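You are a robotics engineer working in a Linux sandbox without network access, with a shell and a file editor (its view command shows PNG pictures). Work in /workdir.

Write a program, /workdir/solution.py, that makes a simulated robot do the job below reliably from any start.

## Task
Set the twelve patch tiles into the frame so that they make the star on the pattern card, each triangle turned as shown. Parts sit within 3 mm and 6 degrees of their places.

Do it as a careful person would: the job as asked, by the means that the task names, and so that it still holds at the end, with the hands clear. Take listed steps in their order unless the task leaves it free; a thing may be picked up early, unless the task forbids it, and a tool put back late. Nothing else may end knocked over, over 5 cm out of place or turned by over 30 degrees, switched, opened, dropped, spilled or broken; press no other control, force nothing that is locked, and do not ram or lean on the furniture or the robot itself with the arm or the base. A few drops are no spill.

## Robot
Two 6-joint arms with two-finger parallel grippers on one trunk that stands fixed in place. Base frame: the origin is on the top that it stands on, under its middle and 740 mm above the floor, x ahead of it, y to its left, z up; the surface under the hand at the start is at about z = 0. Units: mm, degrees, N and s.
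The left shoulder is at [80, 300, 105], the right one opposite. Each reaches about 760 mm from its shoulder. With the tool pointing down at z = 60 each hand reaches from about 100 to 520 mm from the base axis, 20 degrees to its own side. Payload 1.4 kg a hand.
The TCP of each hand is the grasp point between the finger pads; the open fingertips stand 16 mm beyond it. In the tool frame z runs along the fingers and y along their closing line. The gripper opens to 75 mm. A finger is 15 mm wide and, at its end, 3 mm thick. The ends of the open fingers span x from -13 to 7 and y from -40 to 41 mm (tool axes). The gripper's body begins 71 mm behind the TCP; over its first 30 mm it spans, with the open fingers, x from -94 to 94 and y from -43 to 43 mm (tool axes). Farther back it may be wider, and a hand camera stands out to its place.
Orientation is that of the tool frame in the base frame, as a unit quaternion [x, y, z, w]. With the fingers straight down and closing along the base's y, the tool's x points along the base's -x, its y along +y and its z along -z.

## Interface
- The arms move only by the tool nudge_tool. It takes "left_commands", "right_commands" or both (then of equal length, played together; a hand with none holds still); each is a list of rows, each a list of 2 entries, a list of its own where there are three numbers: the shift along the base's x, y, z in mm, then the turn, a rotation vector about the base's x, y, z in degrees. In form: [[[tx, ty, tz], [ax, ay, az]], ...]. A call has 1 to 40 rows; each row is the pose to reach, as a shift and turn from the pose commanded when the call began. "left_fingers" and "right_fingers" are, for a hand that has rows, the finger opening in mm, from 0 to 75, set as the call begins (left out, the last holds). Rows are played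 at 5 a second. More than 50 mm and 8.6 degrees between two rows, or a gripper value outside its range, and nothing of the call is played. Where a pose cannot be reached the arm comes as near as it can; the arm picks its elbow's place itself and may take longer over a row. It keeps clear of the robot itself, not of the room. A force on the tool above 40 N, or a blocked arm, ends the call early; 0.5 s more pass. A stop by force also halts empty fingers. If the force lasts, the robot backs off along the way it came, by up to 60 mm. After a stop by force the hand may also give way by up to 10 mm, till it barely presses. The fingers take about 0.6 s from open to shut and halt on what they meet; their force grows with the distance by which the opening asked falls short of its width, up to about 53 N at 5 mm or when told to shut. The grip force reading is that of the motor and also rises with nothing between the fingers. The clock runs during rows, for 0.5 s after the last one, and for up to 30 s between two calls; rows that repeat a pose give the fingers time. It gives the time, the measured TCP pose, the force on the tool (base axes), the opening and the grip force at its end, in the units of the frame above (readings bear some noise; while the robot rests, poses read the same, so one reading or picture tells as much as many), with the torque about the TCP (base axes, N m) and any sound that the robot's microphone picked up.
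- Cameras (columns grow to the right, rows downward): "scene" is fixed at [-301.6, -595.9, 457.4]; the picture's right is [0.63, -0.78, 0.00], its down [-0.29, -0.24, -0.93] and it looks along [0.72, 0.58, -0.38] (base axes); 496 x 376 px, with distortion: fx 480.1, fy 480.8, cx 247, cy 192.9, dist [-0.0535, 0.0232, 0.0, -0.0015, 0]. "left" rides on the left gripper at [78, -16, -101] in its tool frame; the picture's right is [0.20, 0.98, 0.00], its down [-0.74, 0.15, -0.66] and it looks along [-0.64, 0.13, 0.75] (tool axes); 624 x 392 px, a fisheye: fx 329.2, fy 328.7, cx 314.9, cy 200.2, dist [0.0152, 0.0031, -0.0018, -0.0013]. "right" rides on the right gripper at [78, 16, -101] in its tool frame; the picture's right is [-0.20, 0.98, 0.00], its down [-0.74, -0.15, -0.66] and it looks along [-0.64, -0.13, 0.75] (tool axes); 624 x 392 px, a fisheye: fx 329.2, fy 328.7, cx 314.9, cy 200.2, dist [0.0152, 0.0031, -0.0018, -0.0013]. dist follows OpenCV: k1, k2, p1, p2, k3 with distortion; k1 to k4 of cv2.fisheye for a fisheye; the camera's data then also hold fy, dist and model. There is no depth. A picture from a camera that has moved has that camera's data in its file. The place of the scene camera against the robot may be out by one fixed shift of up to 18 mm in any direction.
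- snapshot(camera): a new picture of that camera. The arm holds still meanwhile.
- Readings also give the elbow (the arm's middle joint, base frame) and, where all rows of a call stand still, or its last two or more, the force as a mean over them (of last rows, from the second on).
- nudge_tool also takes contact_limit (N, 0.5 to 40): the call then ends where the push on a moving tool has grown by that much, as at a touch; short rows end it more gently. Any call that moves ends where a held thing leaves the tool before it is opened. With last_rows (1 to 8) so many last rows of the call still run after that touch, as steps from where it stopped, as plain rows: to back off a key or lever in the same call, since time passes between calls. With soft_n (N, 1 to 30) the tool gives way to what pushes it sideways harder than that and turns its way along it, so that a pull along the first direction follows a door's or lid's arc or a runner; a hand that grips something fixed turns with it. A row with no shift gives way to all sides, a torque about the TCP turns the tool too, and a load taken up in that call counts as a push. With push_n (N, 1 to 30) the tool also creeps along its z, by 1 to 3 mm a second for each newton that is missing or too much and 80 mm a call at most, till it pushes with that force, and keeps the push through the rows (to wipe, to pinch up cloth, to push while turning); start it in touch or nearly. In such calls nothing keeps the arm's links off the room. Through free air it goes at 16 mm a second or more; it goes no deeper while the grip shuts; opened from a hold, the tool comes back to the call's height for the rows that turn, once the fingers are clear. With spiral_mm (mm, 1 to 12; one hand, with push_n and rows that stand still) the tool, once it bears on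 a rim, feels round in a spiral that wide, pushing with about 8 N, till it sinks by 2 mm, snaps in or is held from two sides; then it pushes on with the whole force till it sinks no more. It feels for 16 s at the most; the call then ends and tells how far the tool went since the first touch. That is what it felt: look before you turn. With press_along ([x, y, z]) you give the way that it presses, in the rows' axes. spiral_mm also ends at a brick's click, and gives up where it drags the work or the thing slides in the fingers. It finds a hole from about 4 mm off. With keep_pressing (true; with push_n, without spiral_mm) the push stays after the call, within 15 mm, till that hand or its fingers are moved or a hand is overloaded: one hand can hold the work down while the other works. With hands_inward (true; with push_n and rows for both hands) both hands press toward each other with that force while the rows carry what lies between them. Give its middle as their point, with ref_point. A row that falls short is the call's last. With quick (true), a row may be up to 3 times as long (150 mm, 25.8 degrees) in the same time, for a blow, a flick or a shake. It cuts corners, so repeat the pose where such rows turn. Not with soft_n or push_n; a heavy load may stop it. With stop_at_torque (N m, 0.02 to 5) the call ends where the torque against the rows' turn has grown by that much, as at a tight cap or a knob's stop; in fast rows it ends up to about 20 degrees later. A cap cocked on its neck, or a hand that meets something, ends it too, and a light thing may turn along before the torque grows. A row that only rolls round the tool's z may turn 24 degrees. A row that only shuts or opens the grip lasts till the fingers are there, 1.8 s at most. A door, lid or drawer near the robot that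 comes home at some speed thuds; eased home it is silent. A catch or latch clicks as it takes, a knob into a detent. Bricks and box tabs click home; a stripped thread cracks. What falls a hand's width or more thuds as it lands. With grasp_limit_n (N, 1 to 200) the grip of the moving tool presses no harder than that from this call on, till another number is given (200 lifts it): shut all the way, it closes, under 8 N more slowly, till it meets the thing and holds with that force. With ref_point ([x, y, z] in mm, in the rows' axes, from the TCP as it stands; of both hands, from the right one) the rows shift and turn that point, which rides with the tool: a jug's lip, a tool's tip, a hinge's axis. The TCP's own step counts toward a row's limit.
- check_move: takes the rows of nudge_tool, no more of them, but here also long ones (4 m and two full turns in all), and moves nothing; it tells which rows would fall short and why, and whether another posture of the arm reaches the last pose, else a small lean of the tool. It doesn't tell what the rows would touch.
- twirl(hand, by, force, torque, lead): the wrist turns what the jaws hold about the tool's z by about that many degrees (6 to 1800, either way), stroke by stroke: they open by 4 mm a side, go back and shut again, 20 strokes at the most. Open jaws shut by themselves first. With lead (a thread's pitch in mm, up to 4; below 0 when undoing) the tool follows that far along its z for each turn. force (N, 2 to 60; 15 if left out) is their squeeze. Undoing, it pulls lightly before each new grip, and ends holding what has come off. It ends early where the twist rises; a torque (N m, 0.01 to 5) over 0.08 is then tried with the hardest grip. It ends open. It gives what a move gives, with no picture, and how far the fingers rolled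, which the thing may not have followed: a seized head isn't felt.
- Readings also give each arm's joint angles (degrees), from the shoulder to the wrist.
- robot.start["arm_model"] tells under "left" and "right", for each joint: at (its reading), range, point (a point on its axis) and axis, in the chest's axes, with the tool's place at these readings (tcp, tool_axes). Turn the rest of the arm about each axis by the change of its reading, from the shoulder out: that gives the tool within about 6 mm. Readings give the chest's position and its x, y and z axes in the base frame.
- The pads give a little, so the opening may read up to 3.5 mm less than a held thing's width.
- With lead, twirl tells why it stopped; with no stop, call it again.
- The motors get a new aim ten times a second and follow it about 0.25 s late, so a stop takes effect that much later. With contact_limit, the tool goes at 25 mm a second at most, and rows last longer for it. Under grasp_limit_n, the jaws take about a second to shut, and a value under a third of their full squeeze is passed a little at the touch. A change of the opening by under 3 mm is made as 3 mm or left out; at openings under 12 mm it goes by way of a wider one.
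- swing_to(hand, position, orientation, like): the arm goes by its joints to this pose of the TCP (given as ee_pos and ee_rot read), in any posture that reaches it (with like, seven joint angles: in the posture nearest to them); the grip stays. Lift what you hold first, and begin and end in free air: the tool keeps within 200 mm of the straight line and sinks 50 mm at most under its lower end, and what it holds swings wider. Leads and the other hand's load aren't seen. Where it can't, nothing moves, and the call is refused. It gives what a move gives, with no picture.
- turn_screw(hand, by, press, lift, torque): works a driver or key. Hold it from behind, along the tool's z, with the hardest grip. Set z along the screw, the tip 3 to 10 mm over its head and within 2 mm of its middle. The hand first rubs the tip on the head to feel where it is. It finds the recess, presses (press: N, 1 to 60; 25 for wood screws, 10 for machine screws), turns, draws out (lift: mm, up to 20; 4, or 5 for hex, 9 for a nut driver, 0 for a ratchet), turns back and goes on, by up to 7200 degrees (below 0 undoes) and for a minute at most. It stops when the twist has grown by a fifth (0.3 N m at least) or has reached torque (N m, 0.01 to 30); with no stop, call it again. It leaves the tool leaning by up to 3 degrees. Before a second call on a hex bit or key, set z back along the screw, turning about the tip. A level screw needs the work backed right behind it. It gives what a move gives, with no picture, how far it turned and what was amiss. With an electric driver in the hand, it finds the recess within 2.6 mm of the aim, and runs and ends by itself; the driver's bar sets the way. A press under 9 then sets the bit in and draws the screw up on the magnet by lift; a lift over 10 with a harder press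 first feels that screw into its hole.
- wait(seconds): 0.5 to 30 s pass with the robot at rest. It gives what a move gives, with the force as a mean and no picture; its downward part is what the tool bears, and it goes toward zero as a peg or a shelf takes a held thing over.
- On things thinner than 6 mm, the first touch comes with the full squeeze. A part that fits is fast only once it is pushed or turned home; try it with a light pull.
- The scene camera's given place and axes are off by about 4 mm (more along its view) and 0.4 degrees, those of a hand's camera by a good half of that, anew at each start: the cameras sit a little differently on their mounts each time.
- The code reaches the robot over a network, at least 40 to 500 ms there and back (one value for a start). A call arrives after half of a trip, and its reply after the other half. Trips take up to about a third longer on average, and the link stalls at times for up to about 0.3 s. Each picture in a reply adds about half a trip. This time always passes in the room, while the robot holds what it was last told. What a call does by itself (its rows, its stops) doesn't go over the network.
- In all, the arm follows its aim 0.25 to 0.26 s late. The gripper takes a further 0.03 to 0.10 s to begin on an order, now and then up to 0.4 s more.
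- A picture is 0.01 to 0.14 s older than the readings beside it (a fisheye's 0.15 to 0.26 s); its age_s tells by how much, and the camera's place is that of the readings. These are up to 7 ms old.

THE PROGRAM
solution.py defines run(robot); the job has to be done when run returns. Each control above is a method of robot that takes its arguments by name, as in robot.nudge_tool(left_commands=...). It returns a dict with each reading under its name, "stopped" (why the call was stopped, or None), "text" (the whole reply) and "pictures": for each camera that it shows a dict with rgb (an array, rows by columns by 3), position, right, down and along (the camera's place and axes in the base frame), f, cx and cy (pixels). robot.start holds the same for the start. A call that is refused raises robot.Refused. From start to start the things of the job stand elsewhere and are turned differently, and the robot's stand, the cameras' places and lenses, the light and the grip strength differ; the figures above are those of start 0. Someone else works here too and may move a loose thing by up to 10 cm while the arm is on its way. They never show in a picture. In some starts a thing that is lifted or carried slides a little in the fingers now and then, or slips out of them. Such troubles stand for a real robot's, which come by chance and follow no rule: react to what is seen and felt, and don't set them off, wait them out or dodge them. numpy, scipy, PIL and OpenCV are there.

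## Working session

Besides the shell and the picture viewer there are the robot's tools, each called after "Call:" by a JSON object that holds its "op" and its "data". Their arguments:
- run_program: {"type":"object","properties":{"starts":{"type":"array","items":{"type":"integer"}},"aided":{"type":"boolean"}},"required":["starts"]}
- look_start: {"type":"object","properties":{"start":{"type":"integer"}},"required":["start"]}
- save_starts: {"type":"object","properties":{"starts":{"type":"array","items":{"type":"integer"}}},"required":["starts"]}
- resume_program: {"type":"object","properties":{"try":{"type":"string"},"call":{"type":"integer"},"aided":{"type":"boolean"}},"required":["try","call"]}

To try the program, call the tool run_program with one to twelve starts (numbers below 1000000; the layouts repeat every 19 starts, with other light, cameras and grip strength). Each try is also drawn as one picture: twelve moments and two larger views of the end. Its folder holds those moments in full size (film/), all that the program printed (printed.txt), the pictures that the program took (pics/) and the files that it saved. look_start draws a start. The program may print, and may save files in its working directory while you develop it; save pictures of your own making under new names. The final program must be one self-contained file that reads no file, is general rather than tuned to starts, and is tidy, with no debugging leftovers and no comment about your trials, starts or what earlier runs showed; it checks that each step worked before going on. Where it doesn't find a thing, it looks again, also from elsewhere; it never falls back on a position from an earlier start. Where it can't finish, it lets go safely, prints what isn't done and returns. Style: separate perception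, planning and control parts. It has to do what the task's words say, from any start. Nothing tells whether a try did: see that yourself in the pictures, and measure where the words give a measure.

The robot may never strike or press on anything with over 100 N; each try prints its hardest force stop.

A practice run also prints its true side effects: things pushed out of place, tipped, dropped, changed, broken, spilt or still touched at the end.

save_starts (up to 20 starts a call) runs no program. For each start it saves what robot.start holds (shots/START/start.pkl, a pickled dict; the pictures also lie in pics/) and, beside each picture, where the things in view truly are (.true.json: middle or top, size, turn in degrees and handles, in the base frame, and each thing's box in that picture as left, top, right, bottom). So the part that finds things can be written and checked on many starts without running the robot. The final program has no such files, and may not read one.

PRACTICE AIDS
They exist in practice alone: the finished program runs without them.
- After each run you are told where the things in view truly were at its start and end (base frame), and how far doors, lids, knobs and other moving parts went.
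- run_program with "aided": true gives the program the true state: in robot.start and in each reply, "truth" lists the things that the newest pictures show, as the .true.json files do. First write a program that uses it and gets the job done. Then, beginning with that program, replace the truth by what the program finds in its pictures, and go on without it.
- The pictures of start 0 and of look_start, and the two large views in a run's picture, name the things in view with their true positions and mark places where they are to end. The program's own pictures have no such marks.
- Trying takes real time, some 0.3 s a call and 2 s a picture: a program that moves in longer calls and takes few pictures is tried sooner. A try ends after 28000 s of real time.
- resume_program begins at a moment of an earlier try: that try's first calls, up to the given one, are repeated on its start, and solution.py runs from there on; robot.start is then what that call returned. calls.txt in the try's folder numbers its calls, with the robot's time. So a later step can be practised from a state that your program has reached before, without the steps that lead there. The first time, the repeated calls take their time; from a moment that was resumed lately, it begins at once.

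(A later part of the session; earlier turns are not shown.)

```bash
cd /workdir; cat src/a_geometry.py src/b_view.py
```

```text
"""Sets twelve patch tiles into their frame as the pattern card shows.

Parts: geometry and kinematics, perception, planning, control, and the job.
Lengths are in mm, angles in degrees and forces in N.
"""
import copy
import itertools
from dataclasses import dataclass, replace

import cv2
import numpy as np
from scipy.optimize import linear_sum_assignment
from scipy.spatial.transform import Rotation

# =============================================================================
# Geometry and kinematics
# =============================================================================

BOARD_Z = 8.0           # top of the work board
TILE = 45.0             # side of a tile
TILE_HEIGHT = 19.0
OUTLINE = 44.5          # side of a tile as a picture shows it
BEVEL = 1.0             # of a tile's edges
FRAME = 260.0           # side of the frame
PITCH = 60.0            # from pocket to pocket
POCKET = 46.5           # side of a pocket
RIM = 16.0              # top of the frame above its foot
FLOOR = 9.3             # floor of a pocket above the frame's foot
FINGER_TIP = 16.0       # fingertips beyond the TCP

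X, Y, Z = np.eye(3)
SIDES = np.array([X, Y, -X, -Y])
TOOL_DOWN = np.diag([-1.0, 1.0, -1.0])
TILE_CORNERS = np.array([*itertools.product((-TILE / 2, TILE / 2), (-TILE / 2, TILE / 2), (0, -TILE_HEIGHT))])
CORNERS = [(i, j) for i in (0, 3) for j in (0, 3)]
CELLS = [c for c in itertools.product(range(4), repeat=2) if c not in CORNERS]


def turn(vector):
    """Rotation matrices for rotation vectors."""
    vector = np.asarray(vector, float)
    matrix = Rotation.from_rotvec(vector.reshape(-1, 3), degrees=True).as_matrix()
    return matrix.reshape(vector.shape[:-1] + (3, 3))


def turn_vector(matrix):
    """Rotation vectors for rotation matrices."""
    vector = Rotation.from_matrix(matrix.reshape(-1, 3, 3)).as_rotvec(degrees=True)
    return vector.reshape(matrix.shape[:-2] + (3,))


def wrap(angle, period=360.0):
    return (angle + period / 2) % period - period / 2


def norm(vectors):
    return np.linalg.norm(vectors, axis=-1)


def unit(vectors):
    return vectors / np.maximum(norm(vectors), 1e-9)[..., None]


class Pose:
    """A rigid transform: position p and rotation matrix R."""

    def __init__(self, p=(0, 0, 0), R=np.eye(3)):
        self.p, self.R = np.array(p, float), np.array(R, float)

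    @staticmethod
    def level(p, yaw):
        return Pose(p, turn(yaw * Z))

    def __matmul__(self, other):
        return Pose(self.place(other.p), self.R @ other.R)

    def inverse(self):
        return Pose(-self.p @ self.R, self.R.T)

    def place(self, points):
        """From this pose's own axes to the outer ones."""
        return np.asarray(points) @ self.R.T + self.p

    def local(self, points):
        """From the outer axes to this pose's own."""
        return (np.asarray(points) - self.p) @ self.R

    def shifted(self, shift):
        return Pose(self.p + shift, self.R)

    def moved(self, twist):
        """Shifted by twist[:3] and turned about its own origin by twist[3:]."""
        return Pose(self.p + twist[:3], turn(twist[3:]) @ self.R)

    def minus(self, other):
        """The twist that moves `other` here."""
        return np.r_[self.p - other.p, turn_vector(self.R @ other.R.T)]

    @property
    def yaw(self):
        return np.degrees(np.arctan2(self.R[1, 0] - self.R[0, 1], self.R[0, 0] + self.R[1, 1]))

    @property
    def tilt(self):
        return np.degrees(np.arccos(np.clip(self.R[2, 2], -1, 1)))


def cell_centre(cell, height=0.0):
    return np.array([(cell[0] - 1.5) * PITCH, (cell[1] - 1.5) * PITCH, height])


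def seated(cell, turns=0):
    """The pose, in the frame's axes, of a tile that sits in a pocket; its origin is the middle of its top."""
    return Pose.level(cell_centre(cell, FLOOR + TILE_HEIGHT), 90 * turns)


def over_frame(frame, point, border=0.0):
    return np.abs(frame.local(point)[:2]).max() < FRAME / 2 + border


def pointing_down(position, yaw, pitch=0.0):
    """A tool pose; with a positive pitch the fingers point away from the camera's side."""
    return Pose(position, turn(yaw * Z) @ turn(-pitch * Y) @ TOOL_DOWN)


class Kinematics:
    """One arm's joints as the robot describes them; works on whole batches."""

    def __init__(self, start, side):
        model, chest = start["arm_model"][side], np.array(start["chest position"])
        self.used = norm(np.array(model["axis"])) > 0.5
        self.home = np.array(model["at"])[self.used]
        self.limits = np.array(model["range"])[self.used]
        self.points = np.array(model["point"])[self.used] + chest
        self.axes = unit(np.array(model["axis"])[self.used])
        self.tool = Pose(model["tcp"] + chest, turn(turn_vector(np.array(model["tool_axes"]).T)))

    def chain(self, q):
        """The tool's position and rotation, and each joint's point and axis."""
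        turns = turn((q - self.home)[..., None] * self.axes)
        R, shift = np.broadcast_to(np.eye(3), q.shape[:-1] + (3, 3)), np.zeros(q.shape[:-1] + (3,))
        points, axes = [], []
        for j, point in enumerate(self.points):
            points.append(R @ point + shift)
            axes.append(R @ self.axes[j])
            R = R @ turns[..., j, :, :]
            shift = points[-1] - R @ point
        return R @ self.tool.p + shift, R @ self.tool.R, np.stack(points, -2), np.stack(axes, -2)

    def pose(self, q):
        return Pose(*self.chain(q)[:2])

    @staticmethod
    def jacobian(p, points, axes):
        """Twist at p for each degree of each joint."""
        shifts = np.radians(np.cross(axes, p[..., None, :] - points))
        return np.concatenate([shifts, axes], -1).swapaxes(-1, -2)

    def solve(self, poses):
        """Joint angles for each pose; NaN where the arm is too short."""
        p, R = np.array([a.p for a in poses]), np.array([a.R for a in poses])
        q = np.tile(self.home, (len(poses), 1))
        weight = np.array([1, 1, 1, 3, 3, 3.0])
        for _ in range(30):
            at_p, at_R, points, axes = self.chain(q)
            miss = np.concatenate([p - at_p, turn_vector(R @ at_R.swapaxes(1, 2))], 1) * weight
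            if norm(miss).max() < 0.01:
                break
            J = self.jacobian(at_p, points, axes) * weight[:, None]
            Jt = J.swapaxes(1, 2)
            step = np.linalg.solve(Jt @ J + 0.01 * np.eye(6), Jt @ miss[..., None])[..., 0]
            q = q + step / np.maximum(np.abs(step).max(1, keepdims=True) / 20, 1)
        q[norm(miss) > 0.2] = np.nan
        return wrap(q)

    def margin(self, q):
        """How far the joints stay from their nearest end."""
        room = np.minimum(q - self.limits[:, 0], self.limits[:, 1] - q).min(-1)
        return np.where(np.isnan(room), -90.0, room)


# =============================================================================
# Perception: pictures and edge fitting
# =============================================================================

# Outline of the two open fingers in the left tool's axes; the right hand is its mirror image.
FINGER_OUTLINES = (
    (-1, [(9, -39, 10), (4.5, -37.5, 14), (-48, -37.5, -51), (-16, -52, -72), (4.5, -62, -62),
          (5.5, -61.5, -53), (13, -43, -17)]),
    (1, [(5.5, 39, 18.5), (-4, 37.5, 16), (-45, 37.5, -37), (14, 54, -73), (14, 53.5, -55), (8, 45, -18.5)]),
)
BODY_ROW = 0.83         # below this share of its height a hand picture shows the gripper's body

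# Colour differences that rise across the different kinds of edge.
BRIGHTER = np.array([1, 1, 1]) / 3
BLUER = np.array([-1.0, 0, 1])
REDDER = np.array([1.0, -1, 0])
YELLOWER = np.array([0, 1.0, -1])


def sample(image, pixels):
    """Bilinear values of an image at pixel positions of any shape."""
    flat = pixels.reshape(-1, 2).astype(np.float32)
    grid = np.resize(flat, (len(flat) // 1024 + 1, 1024, 2))
    values = cv2.remap(image, grid, None, cv2.INTER_LINEAR, borderMode=cv2.BORDER_REPLICATE)
    channels = image.shape[2:]
    return values.reshape((-1,) + channels)[:len(flat)].reshape(pixels.shape[:-1] + channels)


class View:
    """A picture of a hand's fisheye camera, and which of its pixels the gripper hides."""

    def __init__(self, picture, mount, opening):
        self.rgb = picture["rgb"].astype(np.float32)
        self.focal = np.array([picture["f"], picture["fy"]])
        self.centre = np.array([picture["cx"], picture["cy"]])
        self.bend = np.r_[np.array(picture["dist"])[::-1], 1.0]
        self.size = np.array(self.rgb.shape[1::-1])
        self.mount, self.opening = mount, opening
        self.hidden = self._gripper_mask()

    def _gripper_mask(self):
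        mask = np.zeros(self.rgb.shape[:2], np.uint8)
        mirror = np.array([1, -np.sign(self.mount.p[1]), 1])
        steps = np.linspace(0, 1, 6)[:, None, None]
        for side, outline in FINGER_OUTLINES:
            corners = (np.array(outline) - side * Y * (75 - self.opening) / 2) * mirror
            points = (corners + steps * (np.roll(corners, -1, 0) - corners)).swapaxes(0, 1)
            cv2.fillPoly(mask, [self.project(self.mount.local(points.reshape(-1, 3))).astype(np.int32)], 1)
        columns = (self.size[0] * np.array([0.15, 0.85])).astype(int)
        mask[int(BODY_ROW * self.size[1]):, columns[0]:columns[1]] = 1
        mask = cv2.dilate(mask, cv2.getStructuringElement(cv2.MORPH_ELLIPSE, (11, 11)))
        mask[:2] = mask[-2:] = mask[:, :2] = mask[:, -2:] = 1
        return mask

    def project(self, points):
        """Pixels of points given in the camera's axes."""
        radius = np.maximum(norm(points[..., :2]), 1e-9)
        angle = np.minimum(np.arctan2(radius, points[..., 2]), 1.5)
        bent = angle * np.polyval(self.bend, angle ** 2)
        return points[..., :2] * (bent / radius)[..., None] * self.focal + self.centre

    def rays(self, pixels):
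        """Unit rays of pixels, in the camera's axes."""
        flat = (np.asarray(pixels, float) - self.centre) / self.focal
        angle = bent = np.maximum(norm(flat), 1e-9)
        for _ in range(4):
            angle = bent / np.polyval(self.bend, angle ** 2)
        return np.concatenate([flat * (np.sin(angle) / bent)[..., None], np.cos(angle)[..., None]], -1)

    def shows(self, pixels):
        return sample(self.hidden, pixels) == 0

    def unmasked(self):
        """The same view for things that lie before the fingers."""
        view = copy.copy(self)
        view.hidden = np.pad(np.zeros_like(self.hidden)[2:-2, 2:-2], 2, constant_values=1)
        return view

    def past_tile(self, pose):
        """The same view for things that lie beyond a tile with this pose in the camera's axes."""
        view = copy.copy(self)
        outline = cv2.convexHull(self.project(pose.place(1.08 * TILE_CORNERS)).astype(np.int32))
        view.hidden = cv2.fillConvexPoly(self.hidden.copy(), outline, 1)
        return view

    def colours(self, points):
        """The colours at points given in the camera's axes, and which of them are in sight."""
        pixels = self.project(points)
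        return sample(self.rgb, pixels), self.shows(pixels) & (points[..., 2] > 0)


class Map:
    """A square of a plane as a view shows it, seen squarely; `plane` is in the camera's axes."""

    def __init__(self, view, plane, half, step):
        self.plane, self.step = plane, step
        ticks = np.arange(-half, half + step / 2, step)
        self.points = np.stack(np.meshgrid(ticks, ticks, [0.0], indexing="ij"), -1)[:, :, 0]
        seen = plane.place(self.points)
        self.rgb, self.shown = view.colours(seen)
        self.shown &= np.abs(unit(seen) @ plane.R[:, 2]) > 0.4

    def window(self, half, yaw):
        """The points of a filter's window, in the axes of a thing with this yaw."""
        ticks = np.arange(-round(half / self.step), round(half / self.step) + 1) * self.step
        return np.stack(np.meshgrid(ticks, ticks, [0.0], indexing="ij"), -1)[:, :, 0] @ turn(yaw * Z)

    def match(self, values, kernel):
        return cv2.filter2D((values * self.shown).astype(np.float32), -1, kernel.astype(np.float32),
                            borderType=cv2.BORDER_CONSTANT)

    def peaks(self, scores, yaws, floor, apart):
        """Poses at which the scores, one layer a yaw, are highest; the best comes first."""
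        best, poses = np.max(scores, 0), []
        while best.max() > floor:
            at = np.unravel_index(best.argmax(), best.shape)
            yaw = yaws[np.argmax([layer[at] for layer in scores])]
            poses.append(self.plane @ Pose.level(self.points[at], yaw))
            best[norm(self.points - self.points[at]) < apart] = floor
        return poses


@dataclass
class Edges:
    """Points on a thing's edges, in its own axes."""
    points: np.ndarray
    along: np.ndarray       # the edge's direction
    across: np.ndarray      # the way in which `rise` is expected
    rise: np.ndarray        # the colour difference that rises across the edge
    weight: np.ndarray
    level: np.ndarray       # what that difference has to reach, as a share of the brightness

    @staticmethod
    def line(middle, along, half, count, across, rise, weight=1.0, level=-np.inf):
        points = middle + np.linspace(-half, half, count)[:, None] * along
        return Edges(points, *(np.array([value] * count) for value in (along, across, rise, weight, level)))

    @staticmethod
    def join(parts):
        return Edges(*(np.concatenate(values) for values in zip(*(vars(p).values() for p in parts))))

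    def where(self, chosen):
        return Edges(*(values[chosen] for values in vars(self).values()))

    def placed(self, pose):
        return replace(self, points=pose.place(self.points), along=self.along @ pose.R.T, across=self.across @ pose.R.T)


def behind_tiles(points, eye, tiles):
    """Which points a tile hides from the eye."""
    hidden = np.zeros(len(points), bool)
    half = np.array([TILE, TILE, TILE_HEIGHT]) / 2 + 0.8
    for tile in tiles:
        start = tile.local(eye) + Z * TILE_HEIGHT / 2
        way = tile.local(points) + Z * TILE_HEIGHT / 2 - start
        way[np.abs(way) < 1e-9] = 1e-9
        ends = np.stack([(-half - start) / way, (half - start) / way])
        enter, leave = ends.min(0).max(1), ends.max(0).min(1)
        hidden |= (enter < leave) & (enter < 1 - 6 / norm(way))
    return hidden


def find_edges(view, edges, reach):
    """Looks up to `reach` pixels to either side of edges given in the camera's axes.

    Returns the pixel found for each point, the normal in the picture, whether the
    point is in sight and whether an edge was found there.
    """
    pixels = view.project(edges.points)
    along = unit(view.project(edges.points + 0.5 * edges.along) - pixels)
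    normal = np.stack([-along[:, 1], along[:, 0]], 1)
    normal *= np.sign(((view.project(edges.points + 0.5 * edges.across) - pixels) * normal).sum(1))[:, None]
    stride = 0.5 if reach < 10 else 1.0
    steps = np.arange(-reach - 1.5, reach + 1.51, stride)
    line = pixels[:, None] + steps[:, None] * normal[:, None]
    colours = sum(sample(view.rgb, line + k * along[:, None]) for k in (-1.5, 0, 1.5)) / 3
    value, light, shown = (colours * edges.rise[:, None]).sum(2), colours.mean(2) + 15, view.shows(line)
    slope = (value[:, 3:] - value[:, :-3]) * (shown[:, 3:] & shown[:, :-3]) / light.mean(1, keepdims=True)
    offsets = (steps[3:] + steps[:-3]) / 2
    beyond = np.minimum(np.searchsorted(steps, offsets[1:-1] + 2.5), len(steps) - 1)
    reached = (value / light)[:, beyond] > edges.level[:, None]
    peak = (slope[:, 1:-1] >= slope[:, :-2]) & (slope[:, 1:-1] > slope[:, 2:]) & reached
    score = slope[:, 1:-1] * peak * np.exp(-0.5 * (offsets[1:-1] / reach) ** 2)
    best, rows = score.argmax(1) + 1, np.arange(len(pixels))
    before, top, after = slope[rows, best - 1], slope[rows, best], slope[rows, best + 1]
    offset = offsets[best] + stride * np.clip((after - before) / np.maximum(2 * (2 * top - before - after), 1e-6), -1, 1)
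    in_sight = view.shows(pixels)
    return pixels + offset[:, None] * normal, normal, in_sight, in_sight & (score.max(1) > 0.03)


@dataclass
class Fit:
    """A thing's pose in the camera's axes, as its edges tell it."""
    pose: Pose
    information: np.ndarray     # of the edges alone, about a twist of the pose
    matched: int                # edge points that lie where the pose puts them
    in_sight: int

    @property
    def share(self):
        return self.matched / max(self.in_sight, 1)

    @property
    def covariance(self):
        return np.linalg.inv(self.information + 1e-6 * np.eye(6)) + np.diag([0.1] * 3 + [0.04] * 3) ** 2


def fit_edges(view, model, start, prior, covariance, reaches):
    """Fits a pose, in the camera's axes, to the picture, searching ever more narrowly.

    `model(pose, reach)` gives the edges to look for; `prior` and `covariance` tell
    where the thing is expected.
    """
    pose, stiffness = start, np.linalg.inv(covariance)
    for reach in reaches:
        edges = model(pose, reach)
        target, normal, in_sight, found = find_edges(view, edges.placed(pose), reach)
        points, target, normal = edges.points[found], target[found], normal[found]
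        if len(points) < 10:
            return Fit(pose, np.zeros((6, 6)), 0, in_sight.sum())
        for scale in reach * np.array([0.6, 0.4, 0.25, 0.25]):
            at = pose.place(points)
            pixels = view.project(at)
            miss = ((pixels - target) * normal).sum(1)
            slope = np.stack([((view.project(at + 0.1 * axis) - pixels) * normal).sum(1) / 0.1 for axis in (X, Y, Z)], 1)
            J = np.hstack([slope, np.radians(np.cross(at - pose.p, slope))])
            weight = edges.weight[found] / (1 + (miss / scale) ** 2) / (1.5 * scale) ** 2
            information = (J.T * weight) @ J
            pull = (J.T * weight) @ miss + stiffness @ pose.minus(prior)
            pose = pose.moved(-np.linalg.solve(information + stiffness, pull))
    return Fit(pose, information, (np.abs(miss) < 1.0).sum(), in_sight.sum())


def spread(axes, shifts, turns):
    """Covariance of a twist with these deviations along and about the given axes."""
    both = np.kron(np.eye(2), axes)
    return (both * np.r_[shifts, turns] ** 2) @ both.T
```

```bash
cd /workdir; cat src/c_calibration.py src/d_frame.py src/e_tiles.py
```

```text
# =============================================================================
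# Perception: where the hands truly are
# =============================================================================

class Calibration:
    """A Kalman filter on how far each hand is from its reading, and on the frame's place.

    Every picture in which the frame is found improves both.
    """
    OFFSET, GAIN, PLAY = slice(0, 6), slice(6, 12), slice(12, 18)   # of the joints
    FOOT, MOUNT = slice(18, 24), slice(24, 30)                      # of the arm and of its camera
    PLAY_SPREAD = np.array([0.2, 0.15, 0.15, 0.25, 0.3, 0.2])
    ARM_SPREAD = np.r_[[2.0] * 6, [0.01] * 6, PLAY_SPREAD, 4, 4, 2.5, [0.2] * 3, [1.0] * 3, [0.3] * 3]
    FRAME_PART = slice(60, 64)                                      # x, y, z and yaw

    def __init__(self, kinematics, mounts):
        self.kinematics, self.mounts = kinematics, mounts
        self.part = {side: slice(30 * i, 30 * i + 30) for i, side in enumerate(kinematics)}
        self.joints = {side: arm.home for side, arm in kinematics.items()}
        self.state = np.zeros(64)
        self.covariance = np.diag(np.r_[self.ARM_SPREAD, self.ARM_SPREAD, np.ones(4)] ** 2)

    @property
    def frame(self):
        values = self.state[self.FRAME_PART]
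        return Pose.level(values[:3], values[3])

    def set_frame(self, pose):
        self.state[self.FRAME_PART] = np.r_[pose.p, pose.yaw]
        self.covariance[self.FRAME_PART] = self.covariance[:, self.FRAME_PART] = 0
        self.covariance[self.FRAME_PART, self.FRAME_PART] = np.diag([30.0, 30, 1, 8]) ** 2

    def loosen_frame(self, shift, yaw):
        """The frame may have been pushed by about so much."""
        self.covariance[self.FRAME_PART, self.FRAME_PART] += np.diag([shift, shift, 0, yaw]) ** 2

    def follow(self, side, joints):
        """What was learnt about the joints' play fades as they move on."""
        keep = 0.87 * np.exp(-np.abs(joints - self.joints[side]) / 8.0)
        index = np.arange(64)[self.part[side]][self.PLAY]
        self.state[index] *= keep
        self.covariance[index] *= keep[:, None]
        self.covariance[:, index] *= keep
        self.covariance[index, index] += self.PLAY_SPREAD ** 2 * (1 - keep ** 2)
        self.joints[side] = joints

    def _joint_error(self, side, joints):
        own = self.state[self.part[side]]
        return own[self.OFFSET] + own[self.GAIN] * (joints - self.kinematics[side].home) + own[self.PLAY]

    def _foot(self, side):
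        """The move of the whole arm on its stand."""
        foot = Pose(self.kinematics[side].points[0])
        return foot.moved(self.state[self.part[side]][self.FOOT]) @ foot.inverse()

    def mount(self, side):
        return self.mounts[side].moved(self.state[self.part[side]][self.MOUNT])

    def true_tool(self, side, reading):
        """Where the tool is when it reads so, at the present joint angles."""
        arm, joints = self.kinematics[side], self.joints[side]
        true = arm.pose(joints + self._joint_error(side, joints))
        return self._foot(side) @ true @ arm.pose(joints).inverse() @ reading

    def joints_for(self, side, poses):
        """The joint readings at which the tool truly takes these poses."""
        back = self._foot(side).inverse()
        true = self.kinematics[side].solve([back @ pose for pose in poses])
        return true - self._joint_error(side, true - self._joint_error(side, true))

    def poses_at(self, side, joints):
        """Where the tool truly is at these joint readings."""
        p, R, _, _ = self.kinematics[side].chain(joints + self._joint_error(side, joints))
        foot = self._foot(side)
        return [foot @ Pose(*both) for both in zip(p, R)]

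    def camera(self, side, reading):
        return self.true_tool(side, reading) @ self.mount(side)

    def _frame_seen(self, side, reading):
        """The frame in the camera's axes, and how that changes with the state."""
        arm, joints = self.kinematics[side], self.joints[side]
        tool, frame = self.true_tool(side, reading), self.frame
        camera = tool @ self.mount(side)
        _, _, points, axes = arm.chain(joints + self._joint_error(side, joints))
        by_joint = arm.jacobian(frame.p, points, axes)

        def by_twist(origin, axes):
            shifts = np.vstack([axes, np.zeros((3, 3))])
            return np.hstack([shifts, arm.jacobian(frame.p, np.tile(origin, (3, 1)), axes.T)])

        slope = np.zeros((6, 64))
        slope[:, self.part[side]] = -np.hstack([by_joint, by_joint * (joints - arm.home), by_joint,
                                                by_twist(arm.points[0], np.eye(3)), by_twist(camera.p, tool.R)])
        slope[:, self.FRAME_PART] = np.eye(6)[:, [0, 1, 2, 5]]
        return camera.inverse() @ frame, np.kron(np.eye(2), camera.R.T) @ slope

    def expect_frame(self, side, reading):
        pose, slope = self._frame_seen(side, reading)
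        return pose, slope @ self.covariance @ slope.T + np.diag([0.3] * 3 + [0.08] * 3) ** 2

    def surprise(self, side, reading, fit):
        """By how many standard deviations a fit of the frame differs from what was expected."""
        pose, covariance = self.expect_frame(side, reading)
        miss = fit.pose.minus(pose)
        return np.sqrt(miss @ np.linalg.solve(covariance + fit.covariance, miss))

    def learn(self, side, reading, fit):
        """Takes in a fit of the frame."""
        noise, before = fit.covariance, self.state.copy()
        for _ in range(3):
            pose, slope = self._frame_seen(side, reading)
            gain = self.covariance @ slope.T @ np.linalg.inv(slope @ self.covariance @ slope.T + noise)
            self.state = before + gain @ (fit.pose.minus(pose) + slope @ (self.state - before))
        keep = np.eye(64) - gain @ slope
        self.covariance = keep @ self.covariance @ keep.T + gain @ noise @ gain.T


# =============================================================================
# Perception: the frame
# =============================================================================

CORNER_TOP = FLOOR + TILE_HEIGHT - BEVEL    # height of the outline of the plain corner patches


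def frame_edges(eye, empty_cells, tiles, fine):
    """The frame's edges in sight of an eye; `eye` and `tiles` are in the frame's axes."""
    parts = []
    for out in SIDES:
        along, beyond = np.cross(Z, out), eye @ out - FRAME / 2
        parts.append(Edges.line(out * FRAME / 2 + Z * RIM * (beyond < 0), along, FRAME / 2 - 5, 50, out, -YELLOWER,
                                1.0 if beyond < 0 else 0.4))
        if fine and beyond > 25:
            parts.append(Edges.line(out * FRAME / 2 + Z * RIM, along, FRAME / 2 - 5, 50, out, -BRIGHTER))
        for cell in CORNERS:
            if (eye - cell_centre(cell)) @ out < TILE / 2 - 3:
                parts.append(Edges.line(cell_centre(cell, CORNER_TOP) + out * OUTLINE / 2, along, 18, 8, out, -BLUER))
            elif not fine:
                parts.append(Edges.line(cell_centre(cell, RIM) + out * TILE / 2, along, 18, 8, out, -BLUER, 0.5))
        if fine:
            parts += [Edges.line(cell_centre(cell, RIM) + out * POCKET / 2, along, 19, 8, out, BRIGHTER)
                      for cell in empty_cells]
    edges = Edges.join(parts)
    raised = np.maximum(edges.points[:, 2:] - RIM, 0)
    backdrop = edges.points + (edges.points - eye) * raised / (eye[2] - edges.points[:, 2:])
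    clear = np.where(raised[:, 0] > 0, np.abs(backdrop[:, :2]).max(1) < FRAME / 2 - 1,
                     ~behind_tiles(backdrop, eye, [seated(cell) for cell in CORNERS]))
    return edges.where(clear & ~behind_tiles(backdrop, eye, tiles))


def fit_frame(view, expected, covariance, empty_cells, tiles):
    """Finds the frame near where it is expected; `tiles` are in the camera's axes."""
    def model(pose, reach):
        back = pose.inverse()
        return frame_edges(back.p, empty_cells, [back @ tile for tile in tiles], fine=reach < 10)

    fits = [fit_edges(view, model, expected, expected, covariance, reaches)
            for reaches in ((9, 7, 5, 3, 2), (35, 25, 15, 8, 5, 3, 2))]
    return max(fits, key=lambda fit: fit.matched)


def find_frames(view, camera):
    """Rough poses, in the camera's axes, of pale squares of the frame's size on the purple board."""
    area = Map(view, camera.inverse() @ Pose([camera.p[0] + 150, camera.p[1], BOARD_Z + RIM]), 480, 6)
    board = area.rgb[..., 1] < 0.435 * (area.rgb[..., 0] + area.rgb[..., 2])
    yaws, scores = np.arange(-45, 45, 5), []
    for yaw in yaws:
        out = np.abs(area.window(230, yaw)).max(-1) - FRAME / 2
        around, inside = (out > 0) & (out < 25), out < 0
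        scores.append(area.match(board, around / around.sum() - 2 * inside / inside.sum()))
    return area.peaks(scores, yaws, 0.15, 40)[:4]


# =============================================================================
# Perception: tiles
# =============================================================================

COLOURS = ("blue", "red")
PRINT = 43.85           # side of the dark triangle
PAD_GIVE = 0.75         # a gripped tile is squashed to the opening's reading and this much more


@dataclass(eq=False)
class Tile:
    """The pose's origin is the middle of the top; the dark triangle has the corner (+x, +y)."""
    colour: str
    pose: Pose
    doubt: float = np.inf       # by about how much the sighting may be off
    seat: tuple = None          # the cell and the quarter turns, if it sits in a pocket


def dark_print(rgb, colour):
    """Which of these picture colours are those of a dark triangle."""
    r, g, b = np.moveaxis(rgb, -1, 0)
    light = rgb.mean(-1) + 15
    if colour == "red":
        return r - np.maximum(g, b) > 0.62 * light
    return (b - r > 0.36 * light) & (g - r > 0.06 * light) & (b - g > 0.12 * light)


def inset(points):
    """How far points of a tile's top lie inside its dark triangle."""
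    x, y = points[..., 0], points[..., 1]
    return np.minimum((x + y) / np.sqrt(2), TILE / 2 - np.maximum(x, y))


def find_triangles(area, colour):
    """Rough poses of the dark triangles on a map."""
    dark = dark_print(area.rgb, colour) & area.shown
    if dark.sum() * area.step ** 2 < 300:
        return []
    yaws, scores = np.arange(0, 360, 15), []
    for yaw in yaws:
        depth = inset(area.window(40, yaw))
        inside = depth > 0
        scores.append(area.match(dark, (inside - 1.0 * (depth > -8) * (depth < -1.5)) / inside.sum()))
    return area.peaks(scores, yaws, 0.45, 32)


def find_leaning_triangles(view, area, colour, explained):
    """Rough poses for the dark spots of a map that are far from the explained points, seen on leaning planes."""
    dark = (dark_print(area.rgb, colour) & area.shown).astype(np.uint8)
    count, labels = cv2.connectedComponents(cv2.dilate(dark, np.ones((3, 3))))
    poses = []
    for spot in (labels == label for label in range(1, count)):
        middle = area.plane.place(area.points[spot].mean(0))
        whole = area.shown[spot].all() and 150 < dark[spot].sum() * area.step ** 2 < 2000
        if whole and all(norm(middle - point) > 30 for point in explained):
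            for heading in range(0, 360, 60):
                plane = Pose(middle, area.plane.R @ turn(turn(heading * Z) @ (18 * X)))
                poses += find_triangles(Map(view, plane, 50, 2.0), colour)[:1]
    return poses


def dark_edge(colour, middle, inward, half, count):
    """An edge of a dark triangle."""
    rise, level = (BLUER, 0.08) if colour == "blue" else (REDDER, 0.35)
    return Edges.line(middle, np.cross(Z, inward), half, count, inward, rise, level=level)


def tile_edges(colour, eye, on_frame, with_foot):
    """A tile's edges in sight of an eye in the tile's axes."""
    ground = np.array([0.5, 0, -1.0]) if on_frame else -Y
    parts = [dark_edge(colour, 0 * Z, unit(X + Y), 26, 20)]
    for out in SIDES:
        along, beyond = np.cross(Z, out), eye @ out - TILE / 2
        bevel = BEVEL * (out if -beyond > eye[2] else Z)
        if out.sum() > 0:
            parts.append(dark_edge(colour, out * PRINT / 2 - bevel, -out, 17, 14))
        elif colour == "red" or beyond < 0:
            rise = -YELLOWER if colour == "red" else ground
            parts.append(Edges.line(out * OUTLINE / 2 - bevel, along, 17, 14, out, rise, 0.5))
        if with_foot and beyond > 0.2 * eye[2]:
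            parts.append(Edges.line(out * OUTLINE / 2 - Z * (TILE_HEIGHT - BEVEL), along, 17, 10, out, ground, 0.5))
    return Edges.join(parts)


def looks_like_tile(view, pose, colour):
    """The share of the top that is in sight; 0 if its colours are not a tile's."""
    ticks = np.linspace(-19, 19, 12)
    points = np.array([(x, y, 0) for x in ticks for y in ticks if x + y > 4])
    mirrored = -points[:, [1, 0, 2]]
    (dark, dark_shown), (light, light_shown) = view.colours(pose.place(points)), view.colours(pose.place(mirrored))
    pairs = dark_shown & light_shown & (points.sum(1) < 15)
    if dark_shown.mean() < 0.5 or light_shown.mean() < 0.25 or pairs.sum() < 5:
        return 0.0
    right = (dark_print(dark[dark_shown], colour).mean() > 0.55 and dark_print(light[light_shown], colour).mean() < 0.15
             and np.median(light[pairs, 1] / (dark[pairs, 1] + 1)) > 1.3)
    return right * (dark_shown.mean() + light_shown.mean()) / 2


def fit_tile(view, colour, start, on_frame):
    """The fit of a lying tile near `start`, in the camera's axes, or None; off the frame its foot shows too."""
    def fit_from(first, with_foot, reaches):
        fit = fit_edges(view, lambda pose, _: tile_edges(colour, pose.inverse().p, on_frame, with_foot),
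                        first, first, spread(first.R, (8, 8, 10), (8, 8, 10)), reaches)
        sound = fit.matched >= 32 and fit.share > 0.72 and looks_like_tile(view, fit.pose, colour) > 0.6
        return fit if sound and norm(fit.pose.p) < 380 else None

    top = fit_from(start, False, (9, 6, 4, 2.5, 2))
    return (top and not on_frame and fit_from(top.pose, True, (4, 2.5, 2))) or top


def find_tiles(view, camera, frame, card, known):
    """The tiles that lie in sight before the card, in the base's axes."""
    def fits_near(colour, poses):
        fits = [fit_tile(view, colour, pose, over_frame(frame, camera.place(pose.p))) for pose in poses]
        return [(colour, fit) for fit in fits if fit]

    ahead = camera.p + 150 * camera.R[:, 2]
    plane = Pose([ahead[0], ahead[1], BOARD_Z + TILE_HEIGHT + 5])
    area = Map(view, camera.inverse() @ plane, 300, 2.5)
    area.shown &= card.clearance(plane.place(area.points)) > -10
    found = []
    for colour in COLOURS:
        expected = [camera.inverse() @ tile.pose for tile in known if tile.colour == colour]
        found += fits_near(colour, expected + find_triangles(area, colour))
        found += fits_near(colour, find_leaning_triangles(view, area, colour, [fit.pose.p for _, fit in found]))
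    tiles = []
    for colour, fit in sorted(found, key=lambda both: -both[1].matched):
        pose = camera @ fit.pose
        if all(norm(pose.p - tile.pose.p) > 25 for tile in tiles):
            tiles.append(Tile(colour, pose, min(np.sqrt(np.trace(fit.covariance[:3, :3])), 10.0)))
    return tiles


def find_held_tile(view, held, on_frame):
    """The pose, in the camera's axes, of the tile between the fingers, or None.

    The tile can slide and turn only in the plane of the pads, and they squash it a little.
    """
    view, back = view.unmasked(), view.mount.inverse()
    prior, covariance = back @ held.pose, spread(back.R, (6, 1, 6), (0.5, 8, 0.5))
    squash = 1 - np.abs(held.pose.R[1]) * (1 - (view.opening + PAD_GIVE) / TILE)

    def model(pose, _):
        edges = tile_edges(held.colour, pose.inverse().p, on_frame, True)
        return replace(edges, points=edges.points * squash)

    starts = [prior] + [Pose(rough.p, prior.R) for rough in find_triangles(Map(view, prior, 40, 2.0), held.colour)]
    fits = [fit_edges(view, model, start, prior, covariance, reaches)
            for start in starts for reaches in ((5, 4, 2.5, 2), (14, 9, 6, 4, 2.5, 2))]
    best = max(fits, key=lambda fit: fit.matched)
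    return best.pose if best.matched >= 42 and looks_like_tile(view, best.pose, held.colour) > 0.6 else None


def plainly_gone(view, tile, camera, others):
    """Whether the picture shows a tile's place without its dark triangle."""
    ticks = np.linspace(-16, 16, 7)
    points = tile.pose.place([(x, y, 0) for x in ticks for y in ticks if x + y > 4])
    rgb, shown = view.colours(camera.local(points))
    shown &= ~behind_tiles(points, camera.p, others)
    near = norm(tile.pose.p - camera.p) < 300 and unit(tile.pose.local(camera.p))[2] > 0.5
    return near and shown.mean() > 0.9 and dark_print(rgb, tile.colour).mean() < 0.2
```

```bash
cd /workdir; cat src/f_card.py src/g_world.py; cat dev/rec.py dev/all.sh dev/replay.py
```

```text
# =============================================================================
# Perception: the pattern card
# =============================================================================

CARD_LEAN = 25.0        # it leans back by about this much


@dataclass
class Card:
    """The pose is that of the printed block: x up the card, y to its left, z out of its face."""
    pose: Pose
    pattern: dict       # for each cell, the tile's colour and its quarter turns

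    @property
    def complete(self):
        return len(self.pattern) == len(CELLS)

    def clearance(self, points):
        """How far points are before the card; it is taken as a wall with sloping flanks."""
        local = self.pose.local(points)
        return local[..., 2] + np.maximum(0, np.maximum(local[..., 1] - 300, -170 - local[..., 1]))


def patch_pose(cell, turns):
    return Pose.level(cell_centre(cell), 90 * turns)


def lay_grid(spots):
    """For each cell the index of the spot that lies in it, for the grid that takes in most spots."""
    grid = np.array([np.r_[cell_centre(cell)[:2], 1] for cell in CELLS])
    best = {}
    for spot, anchor in itertools.product(spots, grid):
        places = grid[:, :2] + spot - anchor[:2]
        for _ in range(3):
            apart = norm(places[:, None] - spots)
            hit = apart.min(1) < 18
            if hit.sum() < 6:
                break
            places = grid @ np.linalg.lstsq(grid[hit], spots[apart.argmin(1)[hit]], rcond=None)[0]
        if hit.sum() > max(len(best), 5):
            best = {cell: index for cell, index, ok in zip(CELLS, apart.argmin(1), hit) if ok}
    return best


def patch_edges(colour):
    legs = [dark_edge(colour, out * TILE / 2, -out, 16, 8) for out in (X, Y)]
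    return Edges.join(legs + [dark_edge(colour, 0 * Z, unit(X + Y), 24, 12)])


def read_block(view, plane):
    """The card near a plane, all in the camera's axes, with as many cells as can be read; or None."""
    area = Map(view, plane, 400, 2.5)
    patches = [(colour, plane.inverse() @ pose) for colour in COLOURS for pose in find_triangles(area, colour)]
    found = lay_grid(np.array([pose.p[:2] for _, pose in patches]))
    if not found:
        return None
    middle = np.mean([patches[i][1].p - cell_centre(cell) for cell, i in found.items()], 0)
    edges = Edges.join([patch_edges(patches[i][0]).placed(patch_pose(cell, round(patches[i][1].yaw / 90)))
                        for cell, i in found.items()])
    rough = plane @ Pose(middle)
    fit = fit_edges(view, lambda *_: edges, rough, rough, spread(rough.R, (40, 40, 60), (10, 6, 8)),
                    (14, 9, 6, 4, 2.5, 2))
    pattern = {}
    for cell in CELLS:
        kinds = [(colour, turns) for colour in COLOURS for turns in range(4)
                 if looks_like_tile(view, fit.pose @ patch_pose(cell, turns), colour) > 0.7]
        if len(kinds) == 1:
            pattern[cell] = kinds[0]
    return Card(fit.pose, pattern) if fit.share > 0.7 else None


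def read_card(view, camera, expected):
    """The best reading of a card that stands near the expected point, in the base's axes, or None."""
    best = None
    for further in (0, 60, -60, 140):
        plane = Pose(expected + further * X, turn((CARD_LEAN - 90) * Y))
        card = read_block(view, camera.inverse() @ plane)
        if card and (best is None or len(card.pattern) > len(best.pattern)):
            best = Card(camera @ card.pose, card.pattern)
            if best.complete:
                break
    return best


# =============================================================================
# Perception: what is known of the table
# =============================================================================

@dataclass
class Sight:
    """What one picture shows."""
    shows_frame: bool
    held: Pose      # the tile in the fingers, in the tool's axes; None if it wasn't found
    tiles: list


class World:
    """The frame, the card and the tiles that lie about, kept up to date from the hands' pictures."""

    def __init__(self, calibration):
        self.calibration = calibration
        self.frame_known = False
        self.card = None
        self.tiles = []

    @property
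    def frame(self):
        return self.calibration.frame

    def is_home(self, tile):
        return tile.seat is not None and self.card.pattern[tile.seat[0]] == (tile.colour, tile.seat[1])

    def open_cells(self):
        done = [tile.seat[0] for tile in self.tiles if self.is_home(tile)]
        return [cell for cell in CELLS if cell not in done]

    def tiles_missing(self):
        wanted = [colour for colour, _ in self.card.pattern.values()]
        known = [tile.colour for tile in self.tiles]
        return sum(max(0, wanted.count(colour) - known.count(colour)) for colour in COLOURS)

    def tiles_over(self, cell):
        """The tiles that lie in or over a pocket."""
        pocket = self.frame @ seated(cell)
        ticks = np.linspace(-TILE / 2, TILE / 2, 5)
        top = [(x, y, 0) for x in ticks for y in ticks]
        return [tile for tile in self.tiles
                if np.abs(pocket.local(tile.pose.place(top))[:, :2]).max(1).min() < TILE / 2 + 3]

    def update(self, view, side, reading, held=None):
        """Takes in a picture; `held` is the tile in the fingers, in the tool's axes."""
        in_hand = None
        if held:
            on_frame = over_frame(self.frame, self.calibration.true_tool(side, reading).p)
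            in_hand = find_held_tile(view, held, on_frame)
            view = view.past_tile(in_hand or view.mount.inverse() @ held.pose)
        shows_frame = self._see_frame(view, side, reading)
        tiles = self._see_tiles(view, self.calibration.camera(side, reading), shows_frame) if self.card else []
        return Sight(shows_frame, in_hand and self.calibration.mount(side) @ in_hand, tiles)

    def _see_frame(self, view, side, reading):
        """Looks for the frame where it is expected, and all about if it plainly isn't there."""
        calibration, camera = self.calibration, self.calibration.camera(side, reading)
        if self.frame_known:
            expected, covariance = calibration.expect_frame(side, reading)
            fit = fit_frame(view, expected, covariance + spread(expected.R, (4, 4, 1), (0.3, 0.3, 1.5)),
                            [cell for cell in CELLS if not self.tiles_over(cell)],
                            [camera.inverse() @ tile.pose for tile in self.tiles])
            if fit.share > 0.7 and fit.matched > 40:
                if calibration.surprise(side, reading, fit) > (6 if fit.matched > 100 else 4):
                    if fit.matched < 180:
                        return False
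                    calibration.loosen_frame(10, 3)
                self._learn_frame(side, reading, fit)
                return True
            if fit.in_sight < 200:
                return False
        for rough in find_frames(view, camera):
            fit = fit_frame(view, rough, spread(rough.R, (30, 30, 15), (5, 5, 8)), [], [])
            if fit.share > 0.7 and fit.matched > 140:
                self._learn_frame(side, reading, fit, anew=True)
                return True
        return False

    def _learn_frame(self, side, reading, fit, anew=False):
        """Tiles that lie on the frame go along with it."""
        before = self.frame
        if anew:
            found = self.calibration.camera(side, reading) @ fit.pose
            self.calibration.set_frame(Pose.level([*found.p[:2], BOARD_Z], before.yaw + wrap(found.yaw - before.yaw, 90)))
            self.frame_known = True
        self.calibration.learn(side, reading, fit)
        for tile in self.tiles:
            if over_frame(before, tile.pose.p):
                tile.pose = self.frame @ before.inverse() @ tile.pose

    def _see_tiles(self, view, camera, shows_frame):
        seen = [tile for tile in find_tiles(view, camera, self.frame, self.card, self.tiles) if self._credible(tile)]
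        for tile in seen:
            if over_frame(self.frame, tile.pose.p):
                tile.doubt = tile.doubt if shows_frame else np.hypot(tile.doubt, 3.0)
                self._find_seat(tile, camera.p, np.clip(tile.doubt / 2, 1.0, 2.2))
            same = [old for old in self.tiles if norm(old.pose.p[:2] - tile.pose.p[:2]) < 30
                    and (old.colour == tile.colour or abs(old.pose.p[2] - tile.pose.p[2]) < 12)]
            if all(self._outdates(tile, old) for old in same):
                self.tiles = [old for old in self.tiles if old not in same] + [tile]
        self.tiles = [tile for tile in self.tiles if tile in seen or not plainly_gone(
            view, tile, camera, [other.pose for other in self.tiles if other is not tile])]
        return seen

    def _credible(self, tile):
        lowest = BOARD_Z + (FLOOR + TILE_HEIGHT - 6) * over_frame(self.frame, tile.pose.p)
        return tile.pose.tilt < 45 and lowest < tile.pose.p[2] < 70 and self.card.clearance(tile.pose.p) > 20

    @staticmethod
    def _outdates(new, old):
        """A sighting counts if it is about as good as the last one or shows that the tile has moved."""
        change = new.pose.minus(old.pose)
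        moved = norm(change[:2]) > 6 + 3 * new.doubt or abs(change[5]) > 12 or new.colour != old.colour
        return moved or new.doubt < max(1.3 * old.doubt, 1.6)

    def _find_seat(self, tile, eye, slack):
        """Notes the pocket in which a tile sits flat. One that seems sunk into the floor is nearer than it looks."""
        level = self.frame.p[2] + FLOOR + TILE_HEIGHT
        height = tile.pose.p[2] - level
        on_level = tile.pose.shifted((eye - tile.pose.p) * height / (tile.pose.p[2] - eye[2]))
        local = self.frame.inverse() @ on_level
        cell = min(CELLS, key=lambda cell: norm(local.p[:2] - cell_centre(cell)[:2]))
        turns = round(local.yaw / 90) % 4
        miss = local.minus(seated(cell, turns))
        if norm(miss[:2]) < 2.5 * slack and height < 2.5 * slack and local.tilt < 3.5 * slack and abs(miss[5]) < 4:
            tile.pose, tile.seat = on_level, (cell, turns)




# ---- development recorder ----
import pickle as _pickle, traceback as _tb
np.set_printoptions(suppress=True,linewidth=200,precision=2)
def _slim(o):
    if not o.get('pictures'):return o
    return {**o,'pictures':{c:{k:v for k,v in p.items() if k!='rgb'} for c,p in o['pictures'].items()}}
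class _Rec:
    def __init__(s,robot):
        s._r=robot;s.start=robot.start;s.Refused=robot.Refused;s.log=[('start',{},_slim(robot.start))];s.last=robot.start
    def __getattr__(s,n):
        f=getattr(s._r,n)
        def g(**k):
            try:o=f(**k)
            except s.Refused as e:
                s.log.append((n,k,{'refused':str(e)}));print('REFUSED',n,e);raise
            s.log.append((n,k,_slim(o)));s.last=o if 'left_contact_force' in o else s.last
            if o.get('stopped') or (n=='nudge_tool' and 'out of reach' in o['text']):print('  [call %d]'%(len(s.log)-1),str(o.get('stopped'))[:90],[l[-100:] for l in o['text'].split('\n') if 'reach' in l])
            return o
        return g
_run=run
def run(robot):
    global REC
    REC=r=_Rec(robot)
    try:_run(r)
    except Exception:print(_tb.format_exc())
    finally:_pickle.dump(r.log,open('log.pkl','wb'))
#!/bin/bash
# all.sh RUN : traces every start of a run, two at a time
cd /workdir; export OMP_NUM_THREADS=1 OPENBLAS_NUM_THREADS=1
ls -d runs/$(printf %03d $1)_start* | sed 's/.*start//' | xargs -P2 -I{} python3 dev/dump.py $1 {} >/dev/null
"""replay.py RUN START [first last] : re-runs the try's own program on its recorded replies, with a trace"""
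import sys,glob,pickle,cv2,numpy as np,os,types,time
np.set_printoptions(suppress=True,linewidth=220,precision=1)
class End(Exception):pass
def folder(run,start):return glob.glob('/workdir/runs/%03d_start%s'%(run,start))[0]
def load_log(d):
    L=pickle.load(open(d+'/log.pkl','rb'));P=sorted((f for f in glob.glob(d+'/pics/*.png') if not os.path.basename(f).startswith('000_')),key=lambda f:int(os.path.basename(f).split('_')[0]))
    it=iter(P);files={i:next(it) for i,(n,k,o) in enumerate(L) if n=='snapshot'}
    return L,files
class Fake:
    class Refused(Exception):pass
    def __init__(s,d):s.L,s.files=load_log(d);s.i=0;s.start=s.L[0][2];s.stop=None
    def __getattr__(s,n):
        def g(**k):
            s.i+=1
            if s.i>=len(s.L) or (s.stop and s.i>s.stop):raise End
            m,kk,o=s.L[s.i]
            if m!=n:print('DIVERGED at',s.i,m,n);raise End
            if 'refused' in o:raise s.Refused(o['refused'])
            if n=='snapshot':
                c=k['camera'];o={**o,'pictures':{c:{**o['pictures'][c],'rgb':cv2.imread(s.files[s.i])[...,::-1]}}}
            elif 'clock' in o and 'left_ee_pos' in o:s.last=o
            return o
        return g
def program(d,current=False):
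    src=''.join(open(f).read() for f in sorted(glob.glob('/workdir/src/[a-z]_*.py'))) if current else open(d+'/solution.py').read().split('# ---- development recorder')[0]
    M=types.ModuleType('sol');sys.modules['sol']=M;exec(compile(src,'sol','exec'),M.__dict__);return M
def wrap_method(C,name,after,before=None):
    f=getattr(C,name)
    def g(*a,**k):
        b=before(*a,**k) if before else None
        r=f(*a,**k);after(r,b,*a,**k);return r
    setattr(C,name,g)
def trace(M,R,out):
    P=lambda *a:print('%4d'%R.i,*a,file=out)
    S={}
    def w(C,n,after,before=None):
        if hasattr(C,n):wrap_method(C,n,after,before)
    w(M,'fit_frame',lambda r,b,*a:S.setdefault('ff',[]).append('%d/%d'%(r.matched,r.in_sight)))
    w(M.Calibration,'surprise',lambda r,b,*a:S.setdefault('ff',[]).append('s%.1f'%r))
    def looked(r,b,job,hand):
        W=job.world;x='';f=getattr(r,'shows_frame',None) or bool(getattr(r,'frame',None))
        if hand.held:
            l=W.frame.inverse()@hand.pose@hand.held.pose;c=min(M.CELLS,key=lambda c:M.norm(l.p[:2]-M.cell_centre(c)[:2]))
            x=('held'+str(hand.held.pose.p) if r.held else 'held None')+' rel'+str(l.minus(M.seated(c,round(l.yaw/90))))
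        P('    look',hand.side[0],os.path.basename(R.files[R.i])[:-4],hand.pose.p,'frame',f,*S.pop('ff',[]),'seen',len(r.tiles),'known',len(W.tiles),'open',len(W.open_cells()) if W.card else '',x,'F',np.array(R.last[hand.side+'_contact_force']))
    w(M.Job,'look',looked)
    w(M.Job,'carry',lambda *a:None,lambda job,m:P('MOVE',m.side,m.tile.colour,m.tile.pose.p,'yaw %.0f tilt %.1f'%(m.tile.pose.yaw,m.tile.pose.tilt),m.tile.seat,'->',m.cell,m.turns,'pitch %.0f'%np.degrees(np.arcsin(np.hypot(*m.grasp.R[:2,2])))))
    for n in('pick','line_up','insert','close_on','inspect','sight_tile','find_frame'):
        w(M.Job,n,lambda r,b,*a,n=n:(n not in('sight_tile','close_on','line_up') or not r) and P('  '+n,bool(r)))
    for n in('put_back','survey','read_card'):w(M.Job,n,lambda *a,**k:None,lambda *a,n=n,**k:P('  '+n))
    w(M.Job,'travel',lambda r,b,job,hand,goal,*a,**k:r or P('  travel failed',goal and goal.p))
    w(M.Hand,'can_follow',lambda r,*a:r or P('  cannot follow'))
    w(M.Hand,'shut',lambda r,b,h:P('    shut',h.opening))
if __name__=='__main__':
    d=folder(int(sys.argv[1]),sys.argv[2]);R=Fake(d);M=program(d);out=open('/tmp/trace_%s_%s.txt'%(sys.argv[1],sys.argv[2]),'w');trace(M,R,out)
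    if len(sys.argv)>3:R.stop=int(sys.argv[3])
    try:M.run(R)
    except End:pass
```

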